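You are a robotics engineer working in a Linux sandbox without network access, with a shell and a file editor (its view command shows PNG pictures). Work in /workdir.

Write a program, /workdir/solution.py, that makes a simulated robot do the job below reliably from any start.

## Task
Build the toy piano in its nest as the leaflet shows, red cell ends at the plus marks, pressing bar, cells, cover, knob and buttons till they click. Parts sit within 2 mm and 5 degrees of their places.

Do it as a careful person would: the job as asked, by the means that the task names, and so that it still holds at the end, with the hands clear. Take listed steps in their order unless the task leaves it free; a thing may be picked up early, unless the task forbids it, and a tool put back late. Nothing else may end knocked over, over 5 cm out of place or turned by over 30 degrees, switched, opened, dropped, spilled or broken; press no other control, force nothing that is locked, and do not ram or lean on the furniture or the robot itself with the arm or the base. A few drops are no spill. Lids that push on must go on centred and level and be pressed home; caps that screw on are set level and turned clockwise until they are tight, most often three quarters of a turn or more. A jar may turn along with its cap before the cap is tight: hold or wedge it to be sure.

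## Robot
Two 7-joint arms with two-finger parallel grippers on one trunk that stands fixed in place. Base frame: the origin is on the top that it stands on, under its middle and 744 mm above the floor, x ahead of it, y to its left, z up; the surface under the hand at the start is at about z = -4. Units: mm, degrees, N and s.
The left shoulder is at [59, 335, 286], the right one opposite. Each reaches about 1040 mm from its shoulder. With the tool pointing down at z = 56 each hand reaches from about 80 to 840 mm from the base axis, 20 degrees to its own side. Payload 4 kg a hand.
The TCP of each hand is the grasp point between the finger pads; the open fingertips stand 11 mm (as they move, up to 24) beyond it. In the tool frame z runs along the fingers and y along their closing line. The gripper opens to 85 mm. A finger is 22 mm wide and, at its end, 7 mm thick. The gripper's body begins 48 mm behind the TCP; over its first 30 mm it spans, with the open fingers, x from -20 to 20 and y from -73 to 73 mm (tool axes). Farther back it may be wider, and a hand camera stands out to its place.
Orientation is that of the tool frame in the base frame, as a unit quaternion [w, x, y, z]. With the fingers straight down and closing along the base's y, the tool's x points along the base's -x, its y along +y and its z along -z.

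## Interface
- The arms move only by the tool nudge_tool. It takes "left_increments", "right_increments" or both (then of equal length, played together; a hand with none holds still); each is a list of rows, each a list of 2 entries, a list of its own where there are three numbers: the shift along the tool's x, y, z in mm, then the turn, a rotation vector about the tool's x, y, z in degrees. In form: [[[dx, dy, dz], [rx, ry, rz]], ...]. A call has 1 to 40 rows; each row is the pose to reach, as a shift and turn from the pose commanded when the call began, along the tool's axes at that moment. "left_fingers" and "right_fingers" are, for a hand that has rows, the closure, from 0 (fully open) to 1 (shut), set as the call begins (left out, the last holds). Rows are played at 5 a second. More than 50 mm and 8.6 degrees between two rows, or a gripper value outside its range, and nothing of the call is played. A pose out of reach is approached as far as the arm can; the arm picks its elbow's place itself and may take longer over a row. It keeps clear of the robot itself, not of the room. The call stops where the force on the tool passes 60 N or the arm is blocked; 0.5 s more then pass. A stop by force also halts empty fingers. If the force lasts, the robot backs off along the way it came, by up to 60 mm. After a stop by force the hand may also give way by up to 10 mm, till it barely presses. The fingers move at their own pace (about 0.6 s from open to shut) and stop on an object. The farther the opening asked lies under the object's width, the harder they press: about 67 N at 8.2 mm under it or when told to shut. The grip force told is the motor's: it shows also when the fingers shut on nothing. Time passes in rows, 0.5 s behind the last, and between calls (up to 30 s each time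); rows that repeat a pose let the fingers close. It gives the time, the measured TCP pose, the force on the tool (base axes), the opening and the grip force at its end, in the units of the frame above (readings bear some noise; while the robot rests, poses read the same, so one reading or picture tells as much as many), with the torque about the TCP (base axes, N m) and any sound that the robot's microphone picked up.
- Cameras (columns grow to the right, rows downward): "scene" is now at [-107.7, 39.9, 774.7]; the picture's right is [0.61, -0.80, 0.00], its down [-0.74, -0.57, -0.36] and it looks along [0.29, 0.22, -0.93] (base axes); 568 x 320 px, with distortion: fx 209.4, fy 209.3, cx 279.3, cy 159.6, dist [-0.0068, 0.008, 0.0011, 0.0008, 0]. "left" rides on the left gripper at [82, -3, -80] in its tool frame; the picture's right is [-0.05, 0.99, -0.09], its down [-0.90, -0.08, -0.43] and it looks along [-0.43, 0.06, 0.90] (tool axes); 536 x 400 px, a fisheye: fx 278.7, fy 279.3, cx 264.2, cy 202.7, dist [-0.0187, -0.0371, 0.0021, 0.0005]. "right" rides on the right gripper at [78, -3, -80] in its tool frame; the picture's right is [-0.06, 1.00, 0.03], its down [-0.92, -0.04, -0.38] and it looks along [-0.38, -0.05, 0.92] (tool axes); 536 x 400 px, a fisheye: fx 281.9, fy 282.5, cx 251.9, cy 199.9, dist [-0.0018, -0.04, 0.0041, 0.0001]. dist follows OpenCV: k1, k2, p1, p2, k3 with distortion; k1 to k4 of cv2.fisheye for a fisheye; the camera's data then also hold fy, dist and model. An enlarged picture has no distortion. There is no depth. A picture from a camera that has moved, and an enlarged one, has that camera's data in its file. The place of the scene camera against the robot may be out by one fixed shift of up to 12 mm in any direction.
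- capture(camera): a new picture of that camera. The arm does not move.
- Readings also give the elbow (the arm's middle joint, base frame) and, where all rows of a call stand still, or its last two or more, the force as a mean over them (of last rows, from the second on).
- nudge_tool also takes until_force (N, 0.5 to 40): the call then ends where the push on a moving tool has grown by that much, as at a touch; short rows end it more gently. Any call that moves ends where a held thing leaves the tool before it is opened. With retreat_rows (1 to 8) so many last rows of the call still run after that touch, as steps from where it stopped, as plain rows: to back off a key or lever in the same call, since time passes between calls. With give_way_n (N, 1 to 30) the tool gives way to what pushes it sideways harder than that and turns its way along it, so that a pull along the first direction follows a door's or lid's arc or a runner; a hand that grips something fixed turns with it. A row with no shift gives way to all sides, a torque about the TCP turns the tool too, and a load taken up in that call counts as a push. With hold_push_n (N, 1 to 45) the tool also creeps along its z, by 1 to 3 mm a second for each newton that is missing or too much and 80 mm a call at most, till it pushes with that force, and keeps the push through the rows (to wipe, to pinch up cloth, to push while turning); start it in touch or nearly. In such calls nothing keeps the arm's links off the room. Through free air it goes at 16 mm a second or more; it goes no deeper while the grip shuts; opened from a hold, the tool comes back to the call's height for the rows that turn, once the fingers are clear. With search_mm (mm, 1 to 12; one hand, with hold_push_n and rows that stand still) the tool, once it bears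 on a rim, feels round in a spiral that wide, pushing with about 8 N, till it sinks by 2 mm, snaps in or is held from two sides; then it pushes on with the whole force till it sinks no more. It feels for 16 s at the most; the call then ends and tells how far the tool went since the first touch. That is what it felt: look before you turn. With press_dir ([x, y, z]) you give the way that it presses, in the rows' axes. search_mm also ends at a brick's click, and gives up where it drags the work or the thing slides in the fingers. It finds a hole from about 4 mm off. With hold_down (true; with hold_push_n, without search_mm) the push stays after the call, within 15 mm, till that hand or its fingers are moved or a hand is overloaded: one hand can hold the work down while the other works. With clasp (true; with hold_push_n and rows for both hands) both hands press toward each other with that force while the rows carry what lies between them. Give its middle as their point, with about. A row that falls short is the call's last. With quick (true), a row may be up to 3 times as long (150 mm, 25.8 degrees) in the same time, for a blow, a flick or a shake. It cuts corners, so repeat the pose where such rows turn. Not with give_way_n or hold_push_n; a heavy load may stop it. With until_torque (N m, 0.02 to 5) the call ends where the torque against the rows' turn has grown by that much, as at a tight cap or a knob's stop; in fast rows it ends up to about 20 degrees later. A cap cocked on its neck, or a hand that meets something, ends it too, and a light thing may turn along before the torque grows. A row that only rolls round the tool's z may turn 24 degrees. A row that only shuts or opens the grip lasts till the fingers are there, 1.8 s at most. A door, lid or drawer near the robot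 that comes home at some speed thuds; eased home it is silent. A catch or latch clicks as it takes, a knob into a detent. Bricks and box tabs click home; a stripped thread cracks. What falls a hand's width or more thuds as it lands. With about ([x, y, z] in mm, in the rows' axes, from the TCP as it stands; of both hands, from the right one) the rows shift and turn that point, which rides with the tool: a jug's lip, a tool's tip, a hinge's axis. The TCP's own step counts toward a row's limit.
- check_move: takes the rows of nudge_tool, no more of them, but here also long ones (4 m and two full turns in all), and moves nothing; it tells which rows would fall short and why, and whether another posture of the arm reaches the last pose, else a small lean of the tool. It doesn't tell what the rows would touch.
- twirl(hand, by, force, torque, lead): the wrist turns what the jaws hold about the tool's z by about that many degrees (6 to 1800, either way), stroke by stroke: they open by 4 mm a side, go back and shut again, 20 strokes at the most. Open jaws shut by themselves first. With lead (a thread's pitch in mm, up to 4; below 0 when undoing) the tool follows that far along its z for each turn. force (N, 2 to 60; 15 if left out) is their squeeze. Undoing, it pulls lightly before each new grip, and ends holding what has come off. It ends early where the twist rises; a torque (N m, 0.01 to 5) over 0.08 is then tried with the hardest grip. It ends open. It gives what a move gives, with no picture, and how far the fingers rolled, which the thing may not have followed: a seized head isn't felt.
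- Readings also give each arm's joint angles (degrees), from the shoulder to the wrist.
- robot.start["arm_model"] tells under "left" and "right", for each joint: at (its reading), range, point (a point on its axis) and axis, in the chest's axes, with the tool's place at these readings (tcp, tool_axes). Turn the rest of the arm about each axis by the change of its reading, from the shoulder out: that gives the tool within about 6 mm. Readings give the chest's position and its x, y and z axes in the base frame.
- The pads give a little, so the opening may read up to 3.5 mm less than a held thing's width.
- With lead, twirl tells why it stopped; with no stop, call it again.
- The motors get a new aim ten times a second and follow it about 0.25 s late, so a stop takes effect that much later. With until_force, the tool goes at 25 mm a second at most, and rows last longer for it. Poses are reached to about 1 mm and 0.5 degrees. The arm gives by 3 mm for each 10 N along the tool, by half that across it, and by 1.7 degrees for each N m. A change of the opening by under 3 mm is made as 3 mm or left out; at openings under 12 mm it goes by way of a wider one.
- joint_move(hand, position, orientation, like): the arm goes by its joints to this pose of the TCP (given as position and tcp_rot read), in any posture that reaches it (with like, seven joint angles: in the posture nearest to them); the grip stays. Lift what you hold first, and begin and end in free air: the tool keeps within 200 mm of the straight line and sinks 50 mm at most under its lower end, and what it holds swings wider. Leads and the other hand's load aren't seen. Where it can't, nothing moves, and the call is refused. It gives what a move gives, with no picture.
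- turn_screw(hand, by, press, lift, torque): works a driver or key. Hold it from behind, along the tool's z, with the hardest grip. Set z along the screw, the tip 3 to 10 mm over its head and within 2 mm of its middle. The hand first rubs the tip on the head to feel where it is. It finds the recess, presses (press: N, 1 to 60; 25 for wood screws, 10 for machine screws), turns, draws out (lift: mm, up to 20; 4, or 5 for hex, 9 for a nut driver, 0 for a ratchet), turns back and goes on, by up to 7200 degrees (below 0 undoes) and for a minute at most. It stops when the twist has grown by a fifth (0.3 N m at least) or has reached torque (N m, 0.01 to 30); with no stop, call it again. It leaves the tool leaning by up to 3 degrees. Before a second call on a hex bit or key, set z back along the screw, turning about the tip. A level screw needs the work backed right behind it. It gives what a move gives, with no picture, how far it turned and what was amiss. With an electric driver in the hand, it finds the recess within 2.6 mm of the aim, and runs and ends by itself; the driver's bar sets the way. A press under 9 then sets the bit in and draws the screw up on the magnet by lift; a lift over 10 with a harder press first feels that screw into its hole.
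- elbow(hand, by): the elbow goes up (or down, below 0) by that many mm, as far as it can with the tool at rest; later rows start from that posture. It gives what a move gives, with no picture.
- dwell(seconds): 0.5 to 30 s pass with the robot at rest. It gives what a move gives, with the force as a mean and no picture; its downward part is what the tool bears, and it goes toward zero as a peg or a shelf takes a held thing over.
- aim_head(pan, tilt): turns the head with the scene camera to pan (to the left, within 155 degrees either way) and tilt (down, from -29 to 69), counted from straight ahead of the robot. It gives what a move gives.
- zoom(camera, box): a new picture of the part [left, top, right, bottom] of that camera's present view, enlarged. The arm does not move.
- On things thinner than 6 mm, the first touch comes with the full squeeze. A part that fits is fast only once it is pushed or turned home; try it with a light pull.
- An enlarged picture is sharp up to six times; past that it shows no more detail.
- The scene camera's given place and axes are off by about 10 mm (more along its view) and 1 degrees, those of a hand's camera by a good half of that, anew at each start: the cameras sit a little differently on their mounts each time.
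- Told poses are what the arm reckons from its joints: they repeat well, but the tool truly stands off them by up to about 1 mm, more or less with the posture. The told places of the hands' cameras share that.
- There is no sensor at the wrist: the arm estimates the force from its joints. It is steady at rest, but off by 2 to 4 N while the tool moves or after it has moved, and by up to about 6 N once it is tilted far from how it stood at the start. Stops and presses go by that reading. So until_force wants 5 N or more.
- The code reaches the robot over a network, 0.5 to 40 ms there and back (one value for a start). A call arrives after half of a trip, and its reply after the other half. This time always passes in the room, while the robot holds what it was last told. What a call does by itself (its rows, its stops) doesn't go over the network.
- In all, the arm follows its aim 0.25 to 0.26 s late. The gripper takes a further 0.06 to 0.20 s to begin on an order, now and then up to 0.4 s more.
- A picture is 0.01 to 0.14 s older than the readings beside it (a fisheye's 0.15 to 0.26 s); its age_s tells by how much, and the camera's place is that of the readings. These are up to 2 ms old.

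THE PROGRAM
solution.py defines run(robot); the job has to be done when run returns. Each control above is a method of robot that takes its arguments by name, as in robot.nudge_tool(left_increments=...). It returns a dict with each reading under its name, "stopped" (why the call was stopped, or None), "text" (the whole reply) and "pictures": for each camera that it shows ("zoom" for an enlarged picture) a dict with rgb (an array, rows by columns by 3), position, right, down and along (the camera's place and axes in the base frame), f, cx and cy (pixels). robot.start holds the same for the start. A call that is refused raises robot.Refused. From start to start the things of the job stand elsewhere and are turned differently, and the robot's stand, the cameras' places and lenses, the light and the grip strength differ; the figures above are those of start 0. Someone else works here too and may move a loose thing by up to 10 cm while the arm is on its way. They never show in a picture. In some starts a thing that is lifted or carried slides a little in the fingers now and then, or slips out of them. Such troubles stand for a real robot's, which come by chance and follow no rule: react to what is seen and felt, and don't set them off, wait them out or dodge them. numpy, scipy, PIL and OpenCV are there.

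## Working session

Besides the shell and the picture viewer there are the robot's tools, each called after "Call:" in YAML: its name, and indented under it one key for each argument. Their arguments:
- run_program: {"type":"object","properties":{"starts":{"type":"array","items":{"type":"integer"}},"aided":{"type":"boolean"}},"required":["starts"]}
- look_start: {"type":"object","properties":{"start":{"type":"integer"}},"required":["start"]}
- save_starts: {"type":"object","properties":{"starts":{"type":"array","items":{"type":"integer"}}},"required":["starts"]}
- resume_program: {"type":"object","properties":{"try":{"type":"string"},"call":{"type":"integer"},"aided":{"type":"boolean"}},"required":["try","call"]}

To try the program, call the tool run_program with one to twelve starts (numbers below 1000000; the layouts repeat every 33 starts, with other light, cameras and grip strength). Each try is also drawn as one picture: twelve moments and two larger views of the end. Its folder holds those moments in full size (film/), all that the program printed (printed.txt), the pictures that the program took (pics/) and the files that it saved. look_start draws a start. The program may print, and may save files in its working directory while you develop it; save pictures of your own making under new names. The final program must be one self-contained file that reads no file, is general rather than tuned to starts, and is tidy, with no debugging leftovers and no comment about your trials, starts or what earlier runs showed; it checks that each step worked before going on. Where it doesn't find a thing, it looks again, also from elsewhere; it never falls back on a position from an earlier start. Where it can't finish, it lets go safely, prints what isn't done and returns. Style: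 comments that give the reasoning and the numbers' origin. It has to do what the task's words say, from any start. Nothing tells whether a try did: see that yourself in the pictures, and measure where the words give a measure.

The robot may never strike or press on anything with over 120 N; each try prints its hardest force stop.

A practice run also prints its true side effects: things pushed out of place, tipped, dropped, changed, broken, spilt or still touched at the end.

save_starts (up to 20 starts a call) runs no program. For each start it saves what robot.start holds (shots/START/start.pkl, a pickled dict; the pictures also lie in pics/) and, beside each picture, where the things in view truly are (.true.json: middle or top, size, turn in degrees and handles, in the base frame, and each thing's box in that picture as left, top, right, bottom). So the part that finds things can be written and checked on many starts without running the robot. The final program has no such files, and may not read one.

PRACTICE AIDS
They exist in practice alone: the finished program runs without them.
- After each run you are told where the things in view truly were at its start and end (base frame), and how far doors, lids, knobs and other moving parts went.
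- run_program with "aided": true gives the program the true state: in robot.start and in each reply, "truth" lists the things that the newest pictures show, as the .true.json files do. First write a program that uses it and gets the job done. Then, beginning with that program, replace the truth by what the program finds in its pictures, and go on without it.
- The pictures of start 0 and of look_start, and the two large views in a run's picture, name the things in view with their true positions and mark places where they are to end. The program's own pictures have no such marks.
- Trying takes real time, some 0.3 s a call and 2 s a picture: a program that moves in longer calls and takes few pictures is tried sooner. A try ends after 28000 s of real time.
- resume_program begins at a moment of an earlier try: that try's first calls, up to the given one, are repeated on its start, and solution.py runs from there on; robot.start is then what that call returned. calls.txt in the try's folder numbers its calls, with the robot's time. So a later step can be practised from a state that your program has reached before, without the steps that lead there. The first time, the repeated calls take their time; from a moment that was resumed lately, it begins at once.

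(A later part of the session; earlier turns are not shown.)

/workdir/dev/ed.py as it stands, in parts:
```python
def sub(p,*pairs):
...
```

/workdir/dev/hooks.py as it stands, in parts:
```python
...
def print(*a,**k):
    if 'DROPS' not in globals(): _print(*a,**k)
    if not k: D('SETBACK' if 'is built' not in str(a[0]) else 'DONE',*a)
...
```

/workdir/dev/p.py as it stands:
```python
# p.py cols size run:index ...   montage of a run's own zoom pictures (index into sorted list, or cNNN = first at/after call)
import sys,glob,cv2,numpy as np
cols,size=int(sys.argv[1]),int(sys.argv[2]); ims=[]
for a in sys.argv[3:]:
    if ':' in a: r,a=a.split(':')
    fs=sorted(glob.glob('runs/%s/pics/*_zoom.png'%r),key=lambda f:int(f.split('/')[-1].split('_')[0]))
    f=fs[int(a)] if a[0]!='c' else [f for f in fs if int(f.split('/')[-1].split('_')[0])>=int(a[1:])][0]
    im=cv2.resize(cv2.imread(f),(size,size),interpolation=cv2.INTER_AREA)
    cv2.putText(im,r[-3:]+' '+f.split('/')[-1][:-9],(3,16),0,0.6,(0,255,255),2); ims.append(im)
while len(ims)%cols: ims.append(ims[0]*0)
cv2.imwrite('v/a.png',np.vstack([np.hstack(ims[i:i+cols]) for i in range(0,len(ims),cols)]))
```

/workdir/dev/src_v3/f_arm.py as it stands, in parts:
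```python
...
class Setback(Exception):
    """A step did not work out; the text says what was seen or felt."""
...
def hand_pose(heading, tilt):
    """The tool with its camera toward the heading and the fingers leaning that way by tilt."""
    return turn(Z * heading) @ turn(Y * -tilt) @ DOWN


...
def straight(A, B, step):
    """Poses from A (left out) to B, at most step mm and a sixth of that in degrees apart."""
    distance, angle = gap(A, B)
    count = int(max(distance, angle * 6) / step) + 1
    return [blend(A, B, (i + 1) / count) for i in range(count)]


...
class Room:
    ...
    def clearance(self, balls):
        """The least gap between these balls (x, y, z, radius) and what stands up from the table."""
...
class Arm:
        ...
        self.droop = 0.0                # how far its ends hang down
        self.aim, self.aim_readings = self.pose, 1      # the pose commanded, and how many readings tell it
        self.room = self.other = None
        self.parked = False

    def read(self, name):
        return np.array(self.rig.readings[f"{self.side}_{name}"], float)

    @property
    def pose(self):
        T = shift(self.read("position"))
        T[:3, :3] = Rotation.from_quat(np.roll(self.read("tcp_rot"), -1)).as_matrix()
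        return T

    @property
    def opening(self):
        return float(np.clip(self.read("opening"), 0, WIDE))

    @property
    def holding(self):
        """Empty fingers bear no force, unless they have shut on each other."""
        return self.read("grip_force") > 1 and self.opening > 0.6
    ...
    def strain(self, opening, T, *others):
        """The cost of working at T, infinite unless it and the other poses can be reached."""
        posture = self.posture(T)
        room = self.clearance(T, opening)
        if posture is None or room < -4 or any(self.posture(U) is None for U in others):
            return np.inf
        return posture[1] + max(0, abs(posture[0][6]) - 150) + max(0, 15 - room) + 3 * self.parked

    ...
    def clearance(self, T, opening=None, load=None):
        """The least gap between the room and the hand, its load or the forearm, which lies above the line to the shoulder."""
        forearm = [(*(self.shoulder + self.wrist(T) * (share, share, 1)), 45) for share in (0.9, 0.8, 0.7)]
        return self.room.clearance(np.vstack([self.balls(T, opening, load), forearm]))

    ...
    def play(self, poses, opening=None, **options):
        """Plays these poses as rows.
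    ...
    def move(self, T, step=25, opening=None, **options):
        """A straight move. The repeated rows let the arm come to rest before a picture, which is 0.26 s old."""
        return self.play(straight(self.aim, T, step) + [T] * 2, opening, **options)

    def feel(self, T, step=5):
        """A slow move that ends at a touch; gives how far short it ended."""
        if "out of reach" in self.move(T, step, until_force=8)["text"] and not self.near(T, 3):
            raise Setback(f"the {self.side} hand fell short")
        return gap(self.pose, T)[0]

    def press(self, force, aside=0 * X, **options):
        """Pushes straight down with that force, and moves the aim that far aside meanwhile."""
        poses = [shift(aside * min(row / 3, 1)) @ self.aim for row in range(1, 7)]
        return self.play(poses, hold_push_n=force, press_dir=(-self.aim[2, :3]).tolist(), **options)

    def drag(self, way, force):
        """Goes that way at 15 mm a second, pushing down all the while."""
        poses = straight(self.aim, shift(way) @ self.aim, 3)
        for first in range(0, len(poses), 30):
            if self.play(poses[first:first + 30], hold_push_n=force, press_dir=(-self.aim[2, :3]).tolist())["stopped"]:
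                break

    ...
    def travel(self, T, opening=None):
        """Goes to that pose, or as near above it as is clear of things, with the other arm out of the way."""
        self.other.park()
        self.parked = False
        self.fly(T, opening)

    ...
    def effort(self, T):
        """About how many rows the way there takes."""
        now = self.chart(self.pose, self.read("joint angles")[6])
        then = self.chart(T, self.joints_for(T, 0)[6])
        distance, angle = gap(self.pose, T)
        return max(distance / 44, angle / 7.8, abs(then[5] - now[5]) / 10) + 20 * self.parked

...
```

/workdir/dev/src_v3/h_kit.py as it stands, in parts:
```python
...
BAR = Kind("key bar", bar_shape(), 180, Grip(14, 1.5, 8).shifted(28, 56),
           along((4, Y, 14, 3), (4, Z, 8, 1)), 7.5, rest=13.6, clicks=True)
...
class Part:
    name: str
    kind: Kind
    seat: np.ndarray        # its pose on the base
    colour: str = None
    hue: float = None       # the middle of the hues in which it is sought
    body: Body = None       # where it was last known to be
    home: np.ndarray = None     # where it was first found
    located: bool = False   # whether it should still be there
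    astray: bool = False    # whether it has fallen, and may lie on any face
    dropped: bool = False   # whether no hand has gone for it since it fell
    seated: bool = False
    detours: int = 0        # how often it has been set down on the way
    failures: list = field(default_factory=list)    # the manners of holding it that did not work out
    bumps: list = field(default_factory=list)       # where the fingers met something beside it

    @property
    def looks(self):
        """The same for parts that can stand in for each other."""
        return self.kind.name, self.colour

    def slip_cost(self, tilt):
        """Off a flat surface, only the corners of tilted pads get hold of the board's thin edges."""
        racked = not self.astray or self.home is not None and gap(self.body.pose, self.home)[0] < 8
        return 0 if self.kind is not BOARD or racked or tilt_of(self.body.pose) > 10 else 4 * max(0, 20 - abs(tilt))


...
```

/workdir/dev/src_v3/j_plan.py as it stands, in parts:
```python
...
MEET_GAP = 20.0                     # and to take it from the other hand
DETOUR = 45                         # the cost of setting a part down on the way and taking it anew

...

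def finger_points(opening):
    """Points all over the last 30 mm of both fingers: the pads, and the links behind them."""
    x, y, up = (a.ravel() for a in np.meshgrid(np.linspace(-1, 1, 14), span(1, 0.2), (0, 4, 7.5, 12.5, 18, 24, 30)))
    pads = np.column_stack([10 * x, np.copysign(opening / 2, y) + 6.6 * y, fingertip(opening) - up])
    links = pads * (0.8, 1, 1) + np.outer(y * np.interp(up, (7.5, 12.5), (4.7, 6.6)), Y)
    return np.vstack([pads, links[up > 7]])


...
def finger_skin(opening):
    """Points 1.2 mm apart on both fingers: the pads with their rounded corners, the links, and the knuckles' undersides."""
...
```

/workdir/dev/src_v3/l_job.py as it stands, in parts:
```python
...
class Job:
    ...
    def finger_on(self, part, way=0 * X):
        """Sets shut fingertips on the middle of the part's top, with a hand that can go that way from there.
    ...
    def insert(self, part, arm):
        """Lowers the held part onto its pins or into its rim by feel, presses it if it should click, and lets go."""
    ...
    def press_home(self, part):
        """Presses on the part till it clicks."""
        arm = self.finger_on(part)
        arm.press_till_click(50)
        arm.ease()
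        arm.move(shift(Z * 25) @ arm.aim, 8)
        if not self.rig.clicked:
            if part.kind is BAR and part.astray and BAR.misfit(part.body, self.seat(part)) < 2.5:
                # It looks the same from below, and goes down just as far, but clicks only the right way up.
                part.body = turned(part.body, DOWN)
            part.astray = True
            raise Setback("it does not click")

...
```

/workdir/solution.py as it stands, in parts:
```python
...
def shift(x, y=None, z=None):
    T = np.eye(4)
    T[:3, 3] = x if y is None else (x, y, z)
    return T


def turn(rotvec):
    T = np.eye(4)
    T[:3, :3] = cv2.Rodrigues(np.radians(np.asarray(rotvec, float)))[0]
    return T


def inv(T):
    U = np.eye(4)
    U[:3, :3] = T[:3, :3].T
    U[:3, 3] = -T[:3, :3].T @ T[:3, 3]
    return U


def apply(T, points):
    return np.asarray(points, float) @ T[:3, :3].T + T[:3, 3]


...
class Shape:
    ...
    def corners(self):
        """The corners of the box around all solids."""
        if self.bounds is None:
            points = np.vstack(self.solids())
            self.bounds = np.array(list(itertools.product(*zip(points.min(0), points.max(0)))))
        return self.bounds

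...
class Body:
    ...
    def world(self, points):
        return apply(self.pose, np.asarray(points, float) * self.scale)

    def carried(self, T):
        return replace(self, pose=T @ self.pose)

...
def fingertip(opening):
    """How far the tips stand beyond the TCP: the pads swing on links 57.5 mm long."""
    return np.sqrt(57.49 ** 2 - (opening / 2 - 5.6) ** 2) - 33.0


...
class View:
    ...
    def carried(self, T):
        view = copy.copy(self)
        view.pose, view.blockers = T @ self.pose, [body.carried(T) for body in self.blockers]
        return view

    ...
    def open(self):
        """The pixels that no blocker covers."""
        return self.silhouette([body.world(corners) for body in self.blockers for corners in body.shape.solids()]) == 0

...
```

View /workdir/v/a.png

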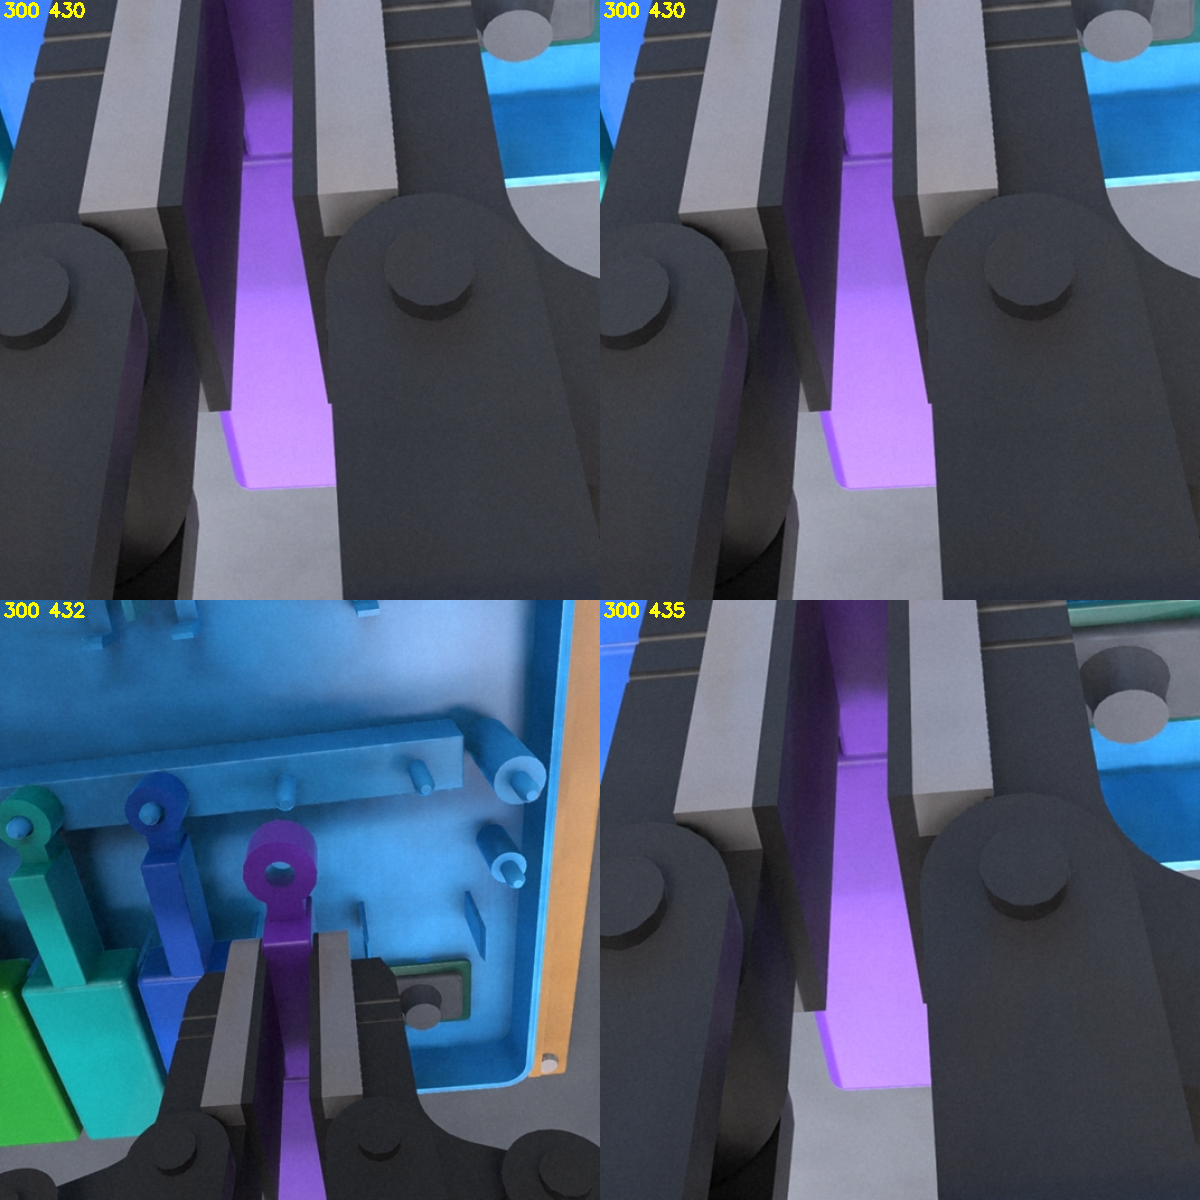

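```bash
cd /workdir && python dev/p.py 2 600 068_start300:134 136 137 138
```

```text
(no output)
```

View /workdir/v/a.png

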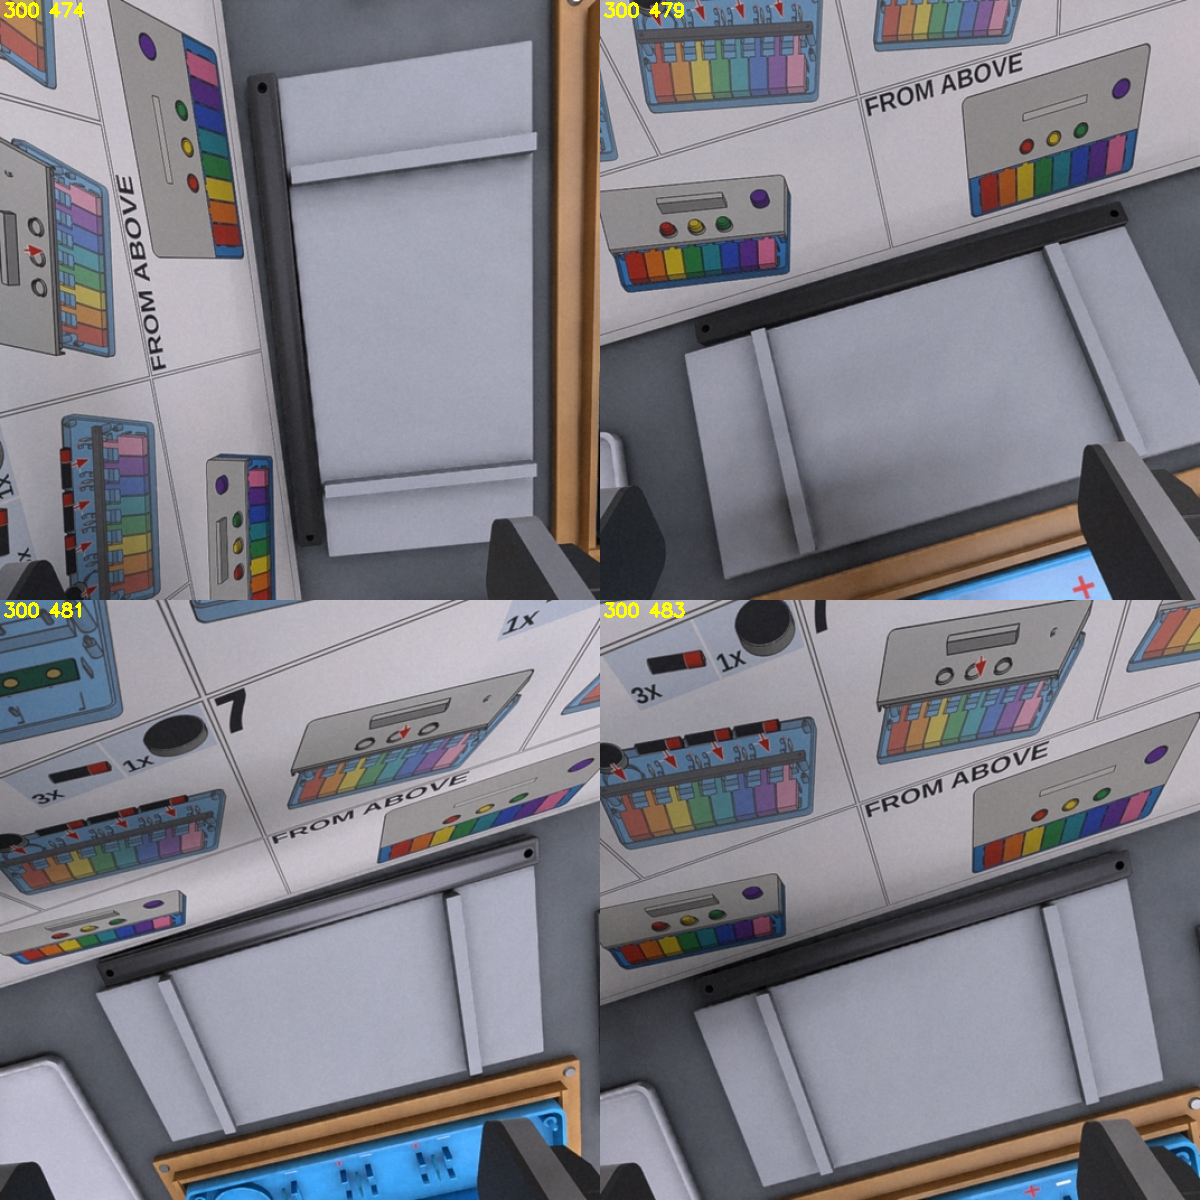

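```bash
cd /workdir && cat > /tmp/e.py <<'EOF'
exec(open('/workdir/dev/ed.py').read())
sub('l_job.py',
'''    def finger_on(self, part, way=0 * X):.....    # Setting down ''',
'''    def finger_on(self, point, attitudes, way=0 * X):
        """Sets shut fingertips on that point, in the best of these attitudes (cost, tilt, lean) in which a hand can go that way."""
        options = []
        for arm, heading, (cost, tilt, lean) in itertools.product(self.arms, range(0, 360, 15), attitudes):
            T = shift(point) @ turn(Z * heading) @ bearing_pose(tilt, lean)
            cost += 10 * max(0, 3 - arm.clearance(T, 0)) + arm.effort(T)
            options.append((cost + arm.strain(0, T, shift(Z * 70) @ T, shift(way) @ T), arm, T))
        cost, arm, T = min(options, key=lambda option: option[0])
        if cost == np.inf:
            raise Setback("no finger can get at it")
        arm.travel(shift(Z * 12) @ T, 0)
        arm.feel(shift(Z * 12) @ T)
        arm.feel(shift(Z * -4) @ T, 2)
        return arm

    def slide_out(self, part):
        """Slides a long part along the leaflet's foot, where no finger fits behind it, till its middle is well beside the sheet."""
        body, sheet = part.body, self.room.leaflet
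        way, level = sheet[:3, 0] * (-290 - apply(inv(sheet), body.middle)[0]), abs(body.pose[2, 2]) > 0.9
        if part.kind is BAR and level:
            # The pads may hold no better on it than it does on the table, so a corner of them is drawn into its leading hole.
            hole = body.world((np.copysign(113, way @ body.pose[:3, 0]), (0, 1.5, -1.5)[part.slides % 3], 4)) + Z * 4
            arm = self.finger_on(hole, [(tilt, tilt, lean) for tilt in (20, 35) for lean in (25, -25)], way)
        else:
            # Even drawn slowly, it follows the fingers by only 90 percent.
            arm = self.finger_on(part.top, [(tilt, tilt, 0) for tilt in FINGER_TILTS], way / 0.9)
        arm.press(10)
        # In the shadows there, touch tells better than a picture whether a level part has really left its rack.
        if not level or arm.tip_height < 15:
            share = arm.drag(way / 0.9, 10, 3.5 if part.kind is BAR else -5)
            part.body, part.astray = body.carried(shift(way * share)), True
        arm.move(shift(Z * 25) @ arm.aim, 8)
        part.bumps, part.failures, part.slides = [], [], part.slides + 1

''',
'''        """Presses on the part till it clicks."""
        arm = self.finger_on(part)
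''',
'''        """Presses on the part till it clicks. Upright fingertips keep it level; tilted ones bear with a corner, and may cock it."""
        arm = self.finger_on(part.top, [(10 * tilt, tilt, 0) for tilt in FINGER_TILTS])
''')
sub('f_arm.py',
'''    def drag(self, way, force):.....    def press_till_click''',
'''    def drag(self, way, force, least):
        """Goes that way at 15 mm a second, pushing down, while the fingertips stay at least that high; gives the share of the way."""
        poses = straight(self.aim, shift(way) @ self.aim, 3)
        for first in range(0, len(poses), 12):
            reply = self.play(poses[first:first + 12], hold_push_n=force, press_dir=(-self.aim[2, :3]).tolist())
            if reply["stopped"] or self.tip_height < least:
                return first / len(poses)
        return 1

''',
'''    @property
    def mount(self):''',
'''    @property
    def tip_height(self):
        return apply(self.pose, finger_points(self.opening))[:, 2].min() - self.room.table

    @property
    def mount(self):''')
sub('h_kit.py',
'''    detours: int = 0        # how often it has been set down on the way
''','''    detours: int = 0        # how often it has been set down on the way
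    slides: int = 0         # and how often slid along the table
''',
'''    def slip_cost(self, tilt):''',
'''    @property
    def top(self):
        """Where a finger may press on it."""
        return self.body.world((0, self.kind.grips[0].place[1], self.kind.shape.corners()[-1, 2]))

    def slip_cost(self, tilt):''')
sub('j_plan.py',
'''DETOUR = 45 ''','''FINGER_TILTS = (0, 3, 10, 20, 30, 40)
DETOUR = 45 ''',
'''def finger_points(opening):''',
'''def bearing_pose(tilt, lean):
    """The TCP from the spot on which shut fingertips bear. They are 13.2 mm thick, and their corners have a radius of 3 mm."""
    attitude = turn(X * lean) @ hand_pose(0, tilt)
    return attitude @ shift(min(2 * tilt, 8), np.sign(lean) * -6.6, 3 - fingertip(0)) @ shift(hand_pose(0, tilt)[2, :3] * 3)


def finger_points(opening):''')
EOF
python /tmp/e.py && ./build.sh && python - <<'EOF'
import sys; sys.path.insert(0,'/workdir')
from solution import *
np.set_printoptions(suppress=True,precision=2)
for tilt,lean in [(0,0),(3,0),(10,0),(30,0),(40,0),(20,25),(20,-25),(35,25)]:
    T=bearing_pose(tilt,lean); p=apply(T,finger_skin(0)); old=hand_pose(0,tilt)@shift(min(2*tilt,10),0,-fingertip(0))
    print(tilt,lean,p[p[:,2]<p[:,2].min()+0.2].mean(0),T[:3,3],old[:3,3])
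EOF
```

```text
2908 solution.py
0 0 [ 0. -0.  0.] [ 0.    0.   24.22] [ 0.    0.   24.22]
3 0 [-0.44  0.   -0.03] [ 4.88  0.   24.5 ] [ 4.72  0.   24.5 ]
10 0 [ 0.13 -0.   -0.02] [ 4.19  0.   25.28] [ 5.64  0.   25.59]
30 0 [ 1.15 -0.    0.2 ] [-3.68  0.   25.37] [-3.45  0.   25.97]
40 0 [0.78 0.   0.52] [-7.51  0.   24.4 ] [-7.91  0.   24.98]
20 25 [ 0.65 -0.02  0.04] [ 0.26 -4.87 26.06] [ 1.11  0.   26.18]
20 -25 [0.65 0.02 0.04] [ 0.26  4.87 26.06] [ 1.11  0.   26.18]
35 25 [ 1.39 -0.13  0.28] [-5.62 -4.57 25.42] [-5.7   0.   25.57]
```

```bash
cd /workdir && grep -n "def bearing_pose" -A5 src/j_plan.py && grep -n "def slide_out" -A20 src/l_job.py && ls runs | tail -3 && dev/b.sh 'UPTO=11'
```

```text
22:def bearing_pose(tilt, lean):
23-    """The TCP from the spot on which shut fingertips bear. They are 13.2 mm thick, and their corners have a radius of 3 mm."""
24-    attitude = turn(X * lean) @ hand_pose(0, tilt)
25-    return attitude @ shift(min(2 * tilt, 8), np.sign(lean) * -6.6, 3 - fingertip(0)) @ shift(hand_pose(0, tilt)[2, :3] * 3)
26-
27-
292:    def slide_out(self, part):
293-        """Slides a long part along the leaflet's foot, where no finger fits behind it, till its middle is well beside the sheet."""
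294-        body, sheet = part.body, self.room.leaflet
295-        way, level = sheet[:3, 0] * (-290 - apply(inv(sheet), body.middle)[0]), abs(body.pose[2, 2]) > 0.9
296-        if part.kind is BAR and level:
297-            # The pads may hold no better on it than it does on the table, so a corner of them is drawn into its leading hole.
298-            hole = body.world((np.copysign(113, way @ body.pose[:3, 0]), (0, 1.5, -1.5)[part.slides % 3], 4)) + Z * 4
299-            arm = self.finger_on(hole, [(tilt, tilt, lean) for tilt in (20, 35) for lean in (25, -25)], way)
300-        else:
301-            # Even drawn slowly, it follows the fingers by only 90 percent.
302-            arm = self.finger_on(part.top, [(tilt, tilt, 0) for tilt in FINGER_TILTS], way / 0.9)
303-        arm.press(10)
304-        # In the shadows there, touch tells better than a picture whether a level part has really left its rack.
305-        if not level or arm.tip_height < 15:
306-            share = arm.drag(way / 0.9, 10, 3.5 if part.kind is BAR else -5)
307-            part.body, part.astray = body.carried(shift(way * share)), True
308-        arm.move(shift(Z * 25) @ arm.aim, 8)
309-        part.bumps, part.failures, part.slides = [], [], part.slides + 1
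310-
311-    # Setting down --------------------------------------------------------
312-    def set_aside(self, part, arm, pose):
068_start302
068_start303
068_start304
3055 solution.py
```

Call:
run_program:
  starts: [300]
  aided: true

```text
start 300: the program ran to its end; ended at 824 s after 484 calls; force stops 0; side effects: none; picture: runs/069_start300/film.png
truly, at the start (base frame, mm): contact board middle [443.0, -94.0, 11.0], turned 100.0 degrees; dome strip middle [492.0, -82.0, 12.0], turned -79.0 degrees; red piano key middle [503.0, 311.0, 4.0], turned 1.0 degrees; orange piano key middle [324.0, 430.0, 4.0], turned -96.0 degrees; yellow piano key middle [374.0, 244.0, 8.0], turned 101.0 degrees; green piano key middle [232.0, 186.0, 8.0], turned 81.0 degrees; teal piano key middle [425.0, 151.0, 8.0], turned 49.0 degrees; blue piano key middle [555.0, 234.0, 4.0], turned 97.0 degrees; purple piano key middle [363.0, 324.0, 8.0], turned 64.0 degrees; pink piano key middle [317.0, 122.0, 8.0], turned -91.0 degrees; large speaker middle [646.0, -389.0, 3.0], turned -147.0 degrees; key bar middle [555.0, -75.0, 9.0], turned 97.0 degrees; dry cell middle [449.0, -302.0, 10.0], turned 108.0 degrees; dry cell middle [461.0, -434.0, 10.0], turned 19.0 degrees; dry cell middle [495.0, -516.0, 10.0], turned -152.0 degrees; piano cover middle [244.0, -470.0, 21.0], turned 114.0 degrees
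truly, at the end (base frame, mm): contact board middle [252.0, -128.0, 11.0], turned -79.0 degrees; dome strip middle [252.0, -128.0, 17.0], turned 101.0 degrees; red piano key middle [262.0, -25.0, 28.0], turned -79.0 degrees; orange piano key middle [267.0, -53.0, 28.0], turned -79.0 degrees; yellow piano key middle [273.0, -80.0, 28.0], turned -79.0 degrees; green piano key middle [278.0, -108.0, 28.0], turned -79.0 degrees; teal piano key middle [284.0, -137.0, 28.0], turned -79.0 degrees; blue piano key middle [288.0, -165.0, 28.0], turned -79.0 degrees; purple piano key middle [295.0, -193.0, 28.0], turned -79.0 degrees; pink piano key middle [300.0, -221.0, 28.0], turned -79.0 degrees; large speaker middle [646.0, -389.0, 3.0], turned -147.0 degrees; key bar middle [325.0, -114.0, 38.0], turned 101.0 degrees; dry cell middle [449.0, -302.0, 10.0], turned 108.0 degrees; dry cell middle [461.0, -434.0, 10.0], turned 19.0 degrees; dry cell middle [495.0, -516.0, 10.0], turned -152.0 degrees; piano cover middle [244.0, -470.0, 21.0], turned 114.0 degrees
red key: it does not lie as it was seen
All parts are fitted, but these do not look right: cover, purple knob, red button, yellow button, green button.
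```

```bash
cd /workdir && awk '/TRY ck[0-9]* key bar/{f=1} f' runs/069_start300/dev.txt | grep -v "view\|fit#" | cut -c1-220 | head -50
```

```text
 732.5 TRY ck427 key bar 
 737.4    c428 nudge r fly<travel<look_from 18  p [543.5, -31.3, 186.0] F [-1.2, -0.6, -0.6] o 84.8 0.1 q [53, 48, 33, 62, -10, 80, -107]  
 737.4   spot 131 key bar 0.54[555 -75] 0.53[555 -75] 0.51[555 -75] 0.61[555 -74]
 737.4   spot 131 key bar 0.54[555 -75] 0.55[555 -75] 0.51[555 -75] 0.23[555 -79]
 743.3    c430 nudge r fly<travel<look_from 18  p [429.1, -76.9, 140.9] F [1.3, 0.3, 1.6] o 84.8 0.0 q [105, 44, 68, 135, 38, -8, -95]  
 748.3    c431 elbow r travel<look_from<look_across 0  p [429.1, -76.7, 141.3] F [-1.2, -1.1, 1.3] o 84.8 0.0 q [83, 30, 31, 135, -73, -23, 19]  {'right hand out of reach, approached as far as the arm can': 'row 1'}
 749.4    c432 nudge r move<fly<travel 3  p [428.1, -76.6, 141.3] F [-0.4, -1.0, 0.9] o 84.8 0.1 q [83, 30, 31, 135, -73, -23, 19]  
 749.4 PLAN key bar [554.71 -74.53   8.41] tilt 4 right Grip [28  0] 14 0 0 45 sp8 loc [  5. 228.   1.] yaw 176 sl 57 lean 0 
 756.1    c434 nudge r fly<travel<take 18  p [557.7, -101.6, 78.3] F [-3.2, -0.7, 0.8] o 22.4 0.0 q [18, 47, -16, 81, -161, -56, 57]  
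 757.6    c435 nudge r move<change_posture<fly 5  p [558.4, -101.9, 145.2] F [-0.5, 0.0, -2.4] o 22.4 0.0 q [14, 44, -25, 76, -158, -66, 55]  
 770.6    c436 joint r fly<travel<take 0  p [558.3, -101.2, 137.5] F [1.3, -1.3, -0.6] o 22.4 0.1 q [28, 42, 2, 77, 3, 62, -110]  
 772.1    c437 nudge r move<change_posture<fly 5  p [557.6, -102.0, 76.9] F [-0.5, -2.3, 0.4] o 22.4 0.1 q [28, 46, 2, 81, 3, 54, -111]  
 774.1    c438 nudge r move<feel<take 7 {'until_force': 8.0} p [558.2, -100.8, 54.6] F [-1.1, 0.3, 1.9] o 22.4 0.0 q [28, 48, 2, 82, 2, 51, -111]  
 776.5    c440 nudge r move<feel<take 5 {'until_force': 8.0} p [558.5, -102.0, 44.4] F [-1.8, -0.9, 0.7] o 22.4 0.1 q [28, 49, 2, 82, 2, 50, -111]  
 778.2    c441 nudge r move<feel<take 6 {'until_force': 8.0} p [558.4, -102.7, 32.7] F [-0.5, -0.5, -1.7] o 22.4 0.0 q [28, 50, 2, 83, 2, 48, -110]  
 779.7    c442 nudge r grip<close_on<take 3  p [558.4, -102.7, 32.7] F [-0.5, -0.5, -1.3] o 14.4 35.5 q [28, 50, 2, 83, 2, 48, -110]  
 783.2    c443 nudge r fly<travel<carry_askew 15  p [549.9, -100.4, 94.6] F [-0.8, -0.9, -2.0] o 14.4 35.9 q [23, 44, -6, 82, 9, 55, -85]  
 787.0    c444 nudge r fly<travel<carry_askew 16  p [343.1, -136.8, 86.7] F [0.9, -0.2, 0.0] o 14.4 35.8 q [27, 26, -10, 123, 8, 32, -92]  
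 789.6    c445 nudge r fly<travel<insert 10  p [329.4, -142.1, 87.2] F [0.0, 0.8, -0.1] o 14.4 35.8 q [34, 24, -1, 126, 1, 29, -114]  
 790.7    c446 nudge r move<insert<advance 3  p [329.5, -142.1, 87.0] F [-0.9, 0.1, -2.4] o 14.4 35.9 q [34, 24, -1, 126, 0, 30, -114]  
 793.1    c450 nudge r move<feel<insert 6 {'until_force': 8.0} p [330.8, -138.1, 71.0] F [0.7, -1.0, -0.3] o 14.4 35.9 q [35, 27, 0, 126, 0, 26, -115]  
 794.9    c454 nudge r move<insert<advance 3  p [329.8, -135.7, 72.3] F [1.0, 0.4, 0.2] o 14.4 35.9 q [38, 27, 1, 126, 2, 28, -117]  
 796.5    c455 nudge r move<feel<insert 8 {'until_force': 8.0} p [329.5, -135.3, 66.8] F [-1.1, -0.5, 1.0] o 14.4 36.0 q [39, 28, 2, 126, 2, 26, -118] STOP stopped in row 6 (right hand): the force on the tool changed by 
 797.9    c456 nudge r move<feel<insert 4 {'until_force': 8.0} p [330.0, -136.4, 73.6] F [-0.7, -0.1, -1.2] o 14.4 36.0 q [38, 27, 2, 126, 2, 28, -118]  
 799.0    c457 nudge r move<feel<insert 3 {'until_force': 8.0} p [330.0, -135.1, 73.3] F [-1.6, -0.3, -0.8] o 14.4 36.3 q [38, 27, 2, 125, 2, 29, -118]  
 800.8    c461 nudge r move<insert<advance 3  p [331.5, -144.0, 69.7] F [-2.0, 1.4, -0.6] o 14.4 35.9 q [37, 27, 1, 126, 2, 27, -116]  
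 802.1    c462 nudge r move<feel<insert 8 {'until_force': 8.0} p [331.8, -143.7, 66.9] F [-2.4, -1.4, 0.5] o 14.4 36.0 q [37, 28, 2, 126, 2, 27, -116] STOP stopped in row 4 (right hand): the force on the tool changed by 
 806.5    c463 nudge r press<insert<advance 6 {'hold_push_n': 10.0, 'press_dir': [-0.03, 0.0, 1.0], 'search_mm': 3.0} p [331.0, -141.7, 59.1] F [-1.7, -0.4, -0.2] o 14.4 35.8 q [37, 29, 2, 126, 1, 26, -115] STOP stopped 
 807.8    c464 nudge r grip<release<insert 3  p [330.9, -141.8, 59.2] F [-1.9, -1.1, 0.2] o 18.0 0.1 q [37, 29, 2, 126, 1, 26, -115]  
 809.1    c465 nudge r release<insert<advance 4  p [331.0, -142.2, 88.2] F [0.6, -0.3, 0.0] o 18.0 0.1 q [37, 24, 2, 125, 1, 32, -115]  
 812.9    c466 nudge r fly<travel<look_from 11  p [298.5, -58.5, 222.1] F [-0.1, -0.2, -0.5] o 85.2 0.0 q [68, 29, 8, 92, 15, 83, -146]  
 812.9 SETBACK All parts are fitted, but these do not look right: cover, purple knob, red button, yellow button, green button.
 817.5    c481 nudge r fly<park<build 15  p [443.7, -473.3, 270.9] F [0.5, 0.4, -0.3] o 85.2 0.1 q [7, 25, 33, 86, -4, 82, -131]  
 821.0    c482 nudge r fly<park<build 15  p [139.9, -781.7, 312.3] F [1.2, -1.2, -0.9] o 85.2 0.1 q [-46, 26, 54, 81, -21, 83, -121]  
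 822.8    c483 elbow r park<build<run 0  p [140.2, -781.5, 312.4] F [-0.4, -1.0, 0.5] o 85.2 0.1 q [-66, 21, 21, 80, -7, 80, -134]  {'right hand out of reach, approached as far as the arm can': 'row 1'}
 823.9    c484 nudge r move<fly<park 3  p [140.0, -782.6, 309.9] F [0.4, -1.8, 0.1] o 85.2 0.1 q [-66, 21, 21, 80, -8, 80, -133]  
```

```bash
cd /workdir && grep -H "SLIDE" runs/*/dev.txt | cut -c1-120; awk '/TRY ck[0-9]* key bar/{f=1} f' runs/069_start300/dev.txt | grep  "view\|fit#" | cut -c1-180 | sed -n 1,50p
```

```text
runs/041_start229/dev.txt: 987.3 PLAN key bar [573.13 305.31  13.2 ] tilt 0 SLIDE
runs/041_start229/dev.txt:1080.5 PLAN key bar [588.33 459.77   3.31] tilt 0 SLIDE
runs/044_start229/dev.txt: 989.0 PLAN key bar [577.2  303.3   15.95] tilt 0 SLIDE
runs/045_start228/dev.txt: 754.8 PLAN key bar [586.35 121.77   9.42] tilt 0 SLIDE
runs/049_start255/dev.txt: 739.1 PLAN key bar [ 496.71 -193.83   16.4 ] tilt 0 SLIDE
runs/050_start253/dev.txt:1132.8 PLAN key bar [569.42 -54.33   1.37] tilt 0 SLIDE
runs/050_start253/dev.txt:1183.8 PLAN key bar [568.4  -54.29  -0.23] tilt 0 SLIDE
runs/050_start253/dev.txt:1226.8 PLAN key bar [568.31 -54.42  -0.25] tilt 0 SLIDE
runs/050_start253/dev.txt:1270.8 PLAN key bar [568.47 -54.49  -0.35] tilt 0 SLIDE
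runs/050_start253/dev.txt:1314.0 PLAN key bar [568.39 -54.27  -0.38] tilt 0 SLIDE
runs/050_start253/dev.txt:1357.1 PLAN key bar [568.43 -54.54  -0.43] tilt 0 SLIDE
runs/050_start253/dev.txt:1401.7 PLAN key bar [568.24 -54.49  -0.86] tilt 0 SLIDE
runs/050_start253/dev.txt:1444.4 PLAN key bar [567.82 -54.4   -2.15] tilt 0 SLIDE
runs/050_start253/dev.txt:1489.3 PLAN key bar [568.73 -54.89   0.9 ] tilt 0 SLIDE
runs/050_start253/dev.txt:1532.8 PLAN key bar [568.41 -55.47  -0.35] tilt 0 SLIDE
runs/050_start253/dev.txt:1877.7 PLAN key bar [567.21 -54.97  -1.98] tilt 0 SLIDE
runs/051_start253/dev.txt:1131.4 PLAN key bar [569.28 -54.32   1.56] tilt 0 SLIDE
runs/068_start300/dev.txt: 754.7 PLAN key bar [559.7  -75.33   0.45] tilt 0 SLIDE
 737.4  view 131 right look_from<inspect<advance
 749.4  view 132 right look_from<look_across<inspect
 749.4   fit#445 racked_bar<look_across<inspect [131, 132] sc 0.65 n 776 d [-0.13  0.02  2.55] [-0.01 -0.59  0.08] s 1.025
 749.4   fit#446 best_fit<best_fit<racked_bar [131, 132] sc 0.65 n 776 d [0.32 0.01 0.05] [-0.1   0.13  0.01] s 1.025
 749.4   fit#447 best_fit<best_fit<racked_bar [131, 132] sc 0.29 n 124 d [ 0.72 -0.07  0.  ] [0. 0. 0.] s 1.025
 749.4   fit#448 best_fit<best_fit<racked_bar [131, 132] sc 0.33 n 124 d [ 0.   -0.08  0.  ] [0. 0. 0.] s 1.025
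 749.4   fit#449 best_fit<best_fit<racked_bar [131, 132] sc 0.35 n 124 d [-0.36 -0.08  0.  ] [0. 0. 0.] s 1.025
 749.4   fit#450 best_fit<best_fit<racked_bar [131, 132] sc 0.29 n 124 d [-0.72 -0.09  0.  ] [0. 0. 0.] s 1.025
 749.4   fit#451 best_fit<best_fit<racked_bar [131, 132] sc 0.25 n 124 d [ 0.2  -0.11  0.  ] [0. 0. 0.] s 1.025
 749.4   fit#452 best_fit<best_fit<racked_bar [131, 132] sc 0.36 n 124 d [ 0.61 -0.01  0.  ] [0. 0. 0.] s 1.025
 749.4   fit#453 best_fit<best_fit<racked_bar [131, 132] sc 0.35 n 124 d [-0.27 -0.04  0.  ] [0. 0. 0.] s 1.025
 749.4   fit#454 best_fit<best_fit<racked_bar [131, 132] sc 0.23 n 124 d [0.19 0.01 0.  ] [0. 0. 0.] s 1.025
 749.4   fit#455 best_fit<best_fit<racked_bar [131, 132] sc 0.34 n 124 d [0.03 0.05 0.  ] [0. 0. 0.] s 1.025
 749.4   fit#456 best_fit<best_fit<racked_bar [131, 132] sc 0.59 n 124 d [0.87 0.04 0.  ] [0. 0. 0.] s 1.025
 749.4   fit#457 best_fit<best_fit<racked_bar [131, 132] sc 0.57 n 124 d [-0.01  0.03  0.  ] [0. 0. 0.] s 1.025
 749.4   fit#458 best_fit<best_fit<racked_bar [131, 132] sc 0.57 n 124 d [-0.9   0.03  0.  ] [0. 0. 0.] s 1.025
 749.4   fit#459 best_fit<best_fit<racked_bar [131, 132] sc 0.26 n 124 d [ 0.21  0.01 -0.  ] [0. 0. 0.] s 1.025
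 749.4   fit#460 best_fit<best_fit<racked_bar [131, 132] sc 0.26 n 124 d [-0.64  0.    0.  ] [0. 0. 0.] s 1.025
 749.4   fit#461 best_fit<best_fit<racked_bar [131, 132] sc 0.21 n 124 d [0.15 0.02 0.  ] [0. 0. 0.] s 1.025
 749.4   fit#462 best_fit<best_fit<racked_bar [131, 132] sc 0.21 n 124 d [-0.23  0.03  0.  ] [0. 0. 0.] s 1.025
 749.4   fit#463 best_fit<best_fit<racked_bar [131, 132] sc 0.14 n 124 d [-0.1  -0.01  0.  ] [0. 0. 0.] s 1.025
 749.4   fit#464 best_fit<best_fit<racked_bar [131, 132] sc 0.13 n 124 d [ 0.12 -0.03  0.  ] [0. 0. 0.] s 1.025
 749.4   fit#465 best_fit<best_fit<racked_bar [131, 132] sc 0.13 n 124 d [-0.09 -0.04  0.  ] [0. 0. 0.] s 1.025
 749.4   fit#466 best_fit<best_fit<racked_bar [131, 132] sc 0.10 n 124 d [-0.33 -0.03  0.  ] [0. 0. 0.] s 1.025
 749.4   fit#467 best_fit<best_fit<racked_bar [131, 132] sc 0.10 n 124 d [ 0.16 -0.01  0.  ] [0. 0. 0.] s 1.025
 749.4   fit#468 best_fit<best_fit<racked_bar [131, 132] sc 0.65 n 776 d [ 0.16 -0.03  0.05] [ 0.   -0.01 -0.  ] s 1.025
 749.4   fit#469 racked_bar<look_across<inspect [131, 132] sc 0.77 n 776 d [ 0.14 -0.02 -1.1 ] [ 0.    0.16 -0.  ] s 1.025
 749.4   fit#470 best_fit<best_fit<racked_bar [131, 132] sc 0.79 n 776 d [-0.48  0.1   0.21] [ 0.66 -0.1   0.02] s 1.025
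 749.4   fit#471 best_fit<best_fit<racked_bar [131, 132] sc 0.01 n 124 d [ 0.01 -0.   -0.  ] [0. 0. 0.] s 1.025
 749.4   fit#472 best_fit<best_fit<racked_bar [131, 132] sc 0.06 n 124 d [ 0.2  0.  -0. ] [0. 0. 0.] s 1.025
 749.4   fit#473 best_fit<best_fit<racked_bar [131, 132] sc 0.11 n 124 d [0.16 0.   0.  ] [0. 0. 0.] s 1.025
 749.4   fit#474 best_fit<best_fit<racked_bar [131, 132] sc 0.12 n 124 d [ 0.04 -0.01  0.  ] [0. 0. 0.] s 1.025
 749.4   fit#475 best_fit<best_fit<racked_bar [131, 132] sc 0.13 n 124 d [-0.47 -0.03  0.  ] [0. 0. 0.] s 1.025
 749.4   fit#476 best_fit<best_fit<racked_bar [131, 132] sc 0.27 n 124 d [ 0.49 -0.02 -0.  ] [0. 0. 0.] s 1.025
 749.4   fit#477 best_fit<best_fit<racked_bar [131, 132] sc 0.27 n 124 d [0.08 0.   0.  ] [0. 0. 0.] s 1.025
 749.4   fit#478 best_fit<best_fit<racked_bar [131, 132] sc 0.27 n 124 d [-0.69  0.01  0.  ] [0. 0. 0.] s 1.025
 749.4   fit#479 best_fit<best_fit<racked_bar [131, 132] sc 0.23 n 124 d [0.02 0.02 0.  ] [0. 0. 0.] s 1.025
 749.4   fit#480 best_fit<best_fit<racked_bar [131, 132] sc 0.80 n 124 d [ 0.74 -0.05  0.  ] [0. 0. 0.] s 1.025
 749.4   fit#481 best_fit<best_fit<racked_bar [131, 132] sc 0.82 n 124 d [-0.07 -0.06  0.  ] [0. 0. 0.] s 1.025
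 749.4   fit#482 best_fit<best_fit<racked_bar [131, 132] sc 0.80 n 124 d [-0.85 -0.07  0.  ] [0. 0. 0.] s 1.025
 749.4   fit#483 best_fit<best_fit<racked_bar [131, 132] sc 0.71 n 124 d [-1.61 -0.06  0.  ] [0. 0. 0.] s 1.025
 749.4   fit#484 best_fit<best_fit<racked_bar [131, 132] sc 0.29 n 124 d [0.93 0.01 0.  ] [0. 0. 0.] s 1.025
 749.4   fit#485 best_fit<best_fit<racked_bar [131, 132] sc 0.31 n 124 d [ 0.19  0.03 -0.  ] [0. 0. 0.] s 1.025
 749.4   fit#486 best_fit<best_fit<racked_bar [131, 132] sc 0.30 n 124 d [-0.63  0.04 -0.  ] [0. 0. 0.] s 1.025
 749.4   fit#487 best_fit<best_fit<racked_bar [131, 132] sc 0.11 n 124 d [-0.16  0.01  0.  ] [0. 0. 0.] s 1.025
 749.4   fit#488 best_fit<best_fit<racked_bar [131, 132] sc 0.17 n 124 d [0.2  0.01 0.  ] [0. 0. 0.] s 1.025
 749.4   fit#489 best_fit<best_fit<racked_bar [131, 132] sc 0.17 n 124 d [-0.04  0.01  0.  ] [0. 0. 0.] s 1.025
 749.4   fit#490 best_fit<best_fit<racked_bar [131, 132] sc 0.13 n 124 d [-0.43  0.   -0.  ] [0. 0. 0.] s 1.025
 749.4   fit#491 best_fit<best_fit<racked_bar [131, 132] sc 0.11 n 124 d [ 0.01  0.04 -0.  ] [0. 0. 0.] s 1.025
 749.4   fit#492 best_fit<best_fit<racked_bar [131, 132] sc 0.79 n 776 d [-0.02  0.03  0.  ] [ 0.   -0.05  0.01] s 1.025
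```

```bash
cd /workdir && awk '/TRY ck[0-9]* key bar/{f=1} f' runs/069_start300/dev.txt | grep  "view\|fit#" | grep -v " n 124 \| n 62 " | awk '$1>770 && $1<802' | cut -c1-150 | grep -v "d \[[^]]*\] \[0. 0. 0.\]" | sed -n 1,50p; grep -n "def best_fit" -B32 -A32 src/i_find.py
```

```text
 774.1  view 133 right take<advance<install
 774.1   fit#542 take<advance<install [131, 132, 133] sc 0.80 n 1160 d [-0.08 -0.    0.05] [-0. -0. -0.] s 1.025
 774.1   fit#543 best_fit<best_fit<take [131, 132, 133] sc 0.82 n 1172 d [-0.1   0.41  0.75] [ 4.65 -0.35 -0.05] s 1.025
 774.1   fit#565 best_fit<best_fit<take [131, 132, 133] sc 0.81 n 1160 d [-0.08 -0.21  0.  ] [-0.   -0.16 -0.01] s 1.025
 774.1   fit#566 best_fit<best_fit<second_opinion [131, 132, 133] sc 0.81 n 1168 d [-0.   -0.14 -0.3 ] [-1.3  -0.01 -0.06] s 1.025
 774.1   fit#588 best_fit<best_fit<second_opinion [131, 132, 133] sc 0.80 n 1160 d [-0.    0.02 -0.1 ] [-0.   -0.02  0.  ] s 1.025
 774.1   fit#589 take<advance<install [133] sc 0.90 n 384 d [-0.11 -0.07  0.14] [ 0.   -0.   -0.09] s 1.025
 790.7  view 134 right look_over<measure<insert
 790.7  view 135 right look_over<measure<insert
 790.7  view 136 right measure<insert<advance
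 790.7   fit#593 best_fit<best_fit<measure [134, 135, 136] sc 0.95 n 495 d [ 4.07 -0.24  0.72] [0.3  0.46 0.11] s 1.025
 790.7   fit#615 best_fit<best_fit<measure [134, 135, 136] sc 0.95 n 495 d [-0.   -0.03  0.05] [ 0.   -0.02  0.  ] s 1.025
 790.7   fit#616 measure<insert<advance [134, 135, 136] sc 0.84 n 2607 d [-0.5   1.13  0.49] [ 0.11  0.08 -0.08] s 1.025
 793.1  view 137 right look_over<measure<insert
 793.1  view 138 right look_over<measure<insert
 793.1  view 139 right measure<insert<advance
 793.1   fit#620 best_fit<best_fit<measure [137, 138, 139] sc 0.84 n 522 d [ 2.18 -0.22 -1.58] [0.21 1.23 0.01] s 1.025
 793.1   fit#642 best_fit<best_fit<measure [137, 138, 139] sc 0.86 n 523 d [ 0.05 -0.23 -0.52] [ 0.    0.16 -0.01] s 1.025
 793.1   fit#643 measure<insert<advance [137, 138, 139] sc 0.82 n 2646 d [-0.52  1.1   0.6 ] [ 0.06  0.08 -0.07] s 1.025
 799.0  view 140 right look_over<measure<insert
 799.0  view 141 right look_over<measure<insert
 799.0  view 142 right measure<insert<advance
 799.0   fit#647 best_fit<best_fit<measure [140, 141, 142] sc 0.89 n 502 d [-4.2   0.07  2.1 ] [-0.   -0.14 -0.  ] s 1.025
 799.0   fit#669 best_fit<best_fit<measure [140, 141, 142] sc 0.92 n 504 d [ 0.16 -0.08  0.23] [-0.   -0.07 -0.  ] s 1.025
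 799.0   fit#670 measure<insert<advance [140, 141, 142] sc 0.83 n 2626 d [-0.56  0.91  0.51] [ 0.09  0.05 -0.07] s 1.025
53-        depth, distance = (cv2.distanceTransform(m, cv2.DIST_L2, 3) / px for m in (mask, 1 - mask))
54-        inside, band = (depth > 2) & view.open, (distance > 2.5) & (distance < 5) & view.open
55-        if inside.sum() < 8 or band.sum() < 8:
56-            return 0.0
57-        if colour == "grey":
58-            result *= np.mean(view.chroma()[inside] < 0.5)
59-        elif isinstance(colour, str):
60-            shade = view.darkness() * (1 if colour == "dark" else -1)
61-            coloured = view.chroma() > 0.5
62-            unlike = (shade < np.percentile(shade[inside], 30) - 0.1) | coloured
63-            # Rubber or a glossy cell may be of much the same grey as the table.
64-            result *= max(unlike[band].mean(), 0.6 * (colour == "dark")) * (1 - coloured[inside].mean())
65-        else:
66-            tint = view.tint(colour)
67-            result *= tint[inside].mean() * max(0.0, 1 - 2 * tint[band].mean())
68-    return float(result)
69-
70-
71-def hue_of(view, body, part):
72-    """The mean hue of those of a key's pixels that have about the part's. Overexposed, orange turns yellow."""
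73-    if part.kind is KEY:
74-        weights = view.silhouette([body.world(corners) for corners in body.shape.solids()]) * view.tint(part.hue)
75-        weights = weights * np.where(view.smooth.max(2) < 245, 1, 0.02)
76-        return part.hue + np.sum(weights * wrap(view.hsv[..., 0] - part.hue)) / (weights.sum() + 1)
77-    return None
78-
79-
80-def freedom(kind, across, up, angle):
81-    """Doubts for a fit, without the turn that a round part does not show."""
82-    return across, across, up, angle * (kind is not CELL), angle, angle * (kind.repeat != ROUND), 0
83-
84-
85:def best_fit(kind, body, views, doubt, others=(), **options):
86-    """Like fit; for the plain bar, slid to where its ends are; for the limp strip, with the bend that suits it best."""
87-    if kind is BAR:
88-        rough = fit(body, views, doubt, others, **options)
89-        # Its shadow makes it seem rolled by up to 9 degrees where it lies flat.
90-        roll = (np.degrees(np.arctan2(*rough.pose[2, 1:3])) + 45) % 90 - 45
91-        if abs(roll) < 10:
92-            rough, doubt = turned(rough, turn(X * -roll)), np.multiply(doubt, (1, 1, 1, 0, 1, 1, 1))
93-        # Its sides match anywhere along it, so only its ends and holes count here.
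94-        ends = [fit(Body(body.shape.crosswise(0.05), rough.pose @ shift(X * x), rough.scale), views,
95-                    (0.7, 0.3, 0, 0, 0, 0, 0), others, widths=(0.5, 0.3, 0.2)) for x in span(10, 1)]
96-        best = max(ends, key=lambda end: (end.score - 0.4) * end.count - 0.5 * gap(end.pose, body.pose)[0])
97-        return fit(replace(rough, pose=best.pose), views, doubt, others, widths=(0.5, 0.3, 0.2))
98-    if kind is not STRIP:
99-        return fit(body, views, doubt, others, **options)
100-
101-    @cache
102-    def bent(curl):
103-        return fit(replace(body, shape=strip_shape(curl)), views, doubt, others, **options)
104-
105-    curl = max(range(-30, 31, 5), key=lambda curl: bent(curl).score)
106-    return max((bent(curl + more) for more in range(-2, 3)), key=lambda found: found.score)
107-
108-
109-def second_opinion(kind, body, start, spread, views, doubt, others=()):
110-    """A poor fit may have caught on the wrong edges; a wider search from the start replaces it if that is clearly better."""
111-    if body.score > 0.85:
112-        return body
113-    other = best_fit(kind, shaken(start, views, spread), views, doubt, others, widths=(0.8, 0.5, 0.3, 0.2))
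114-    return other if other.score > body.score + 0.04 else body
115-
116-
117-def pinned_down(kind, body, view):
```

```bash
cd /workdir && python dev/p.py 3 430 069_start300:134 135 136 137 138 139 140 141 142
```

```text
(no output)
```

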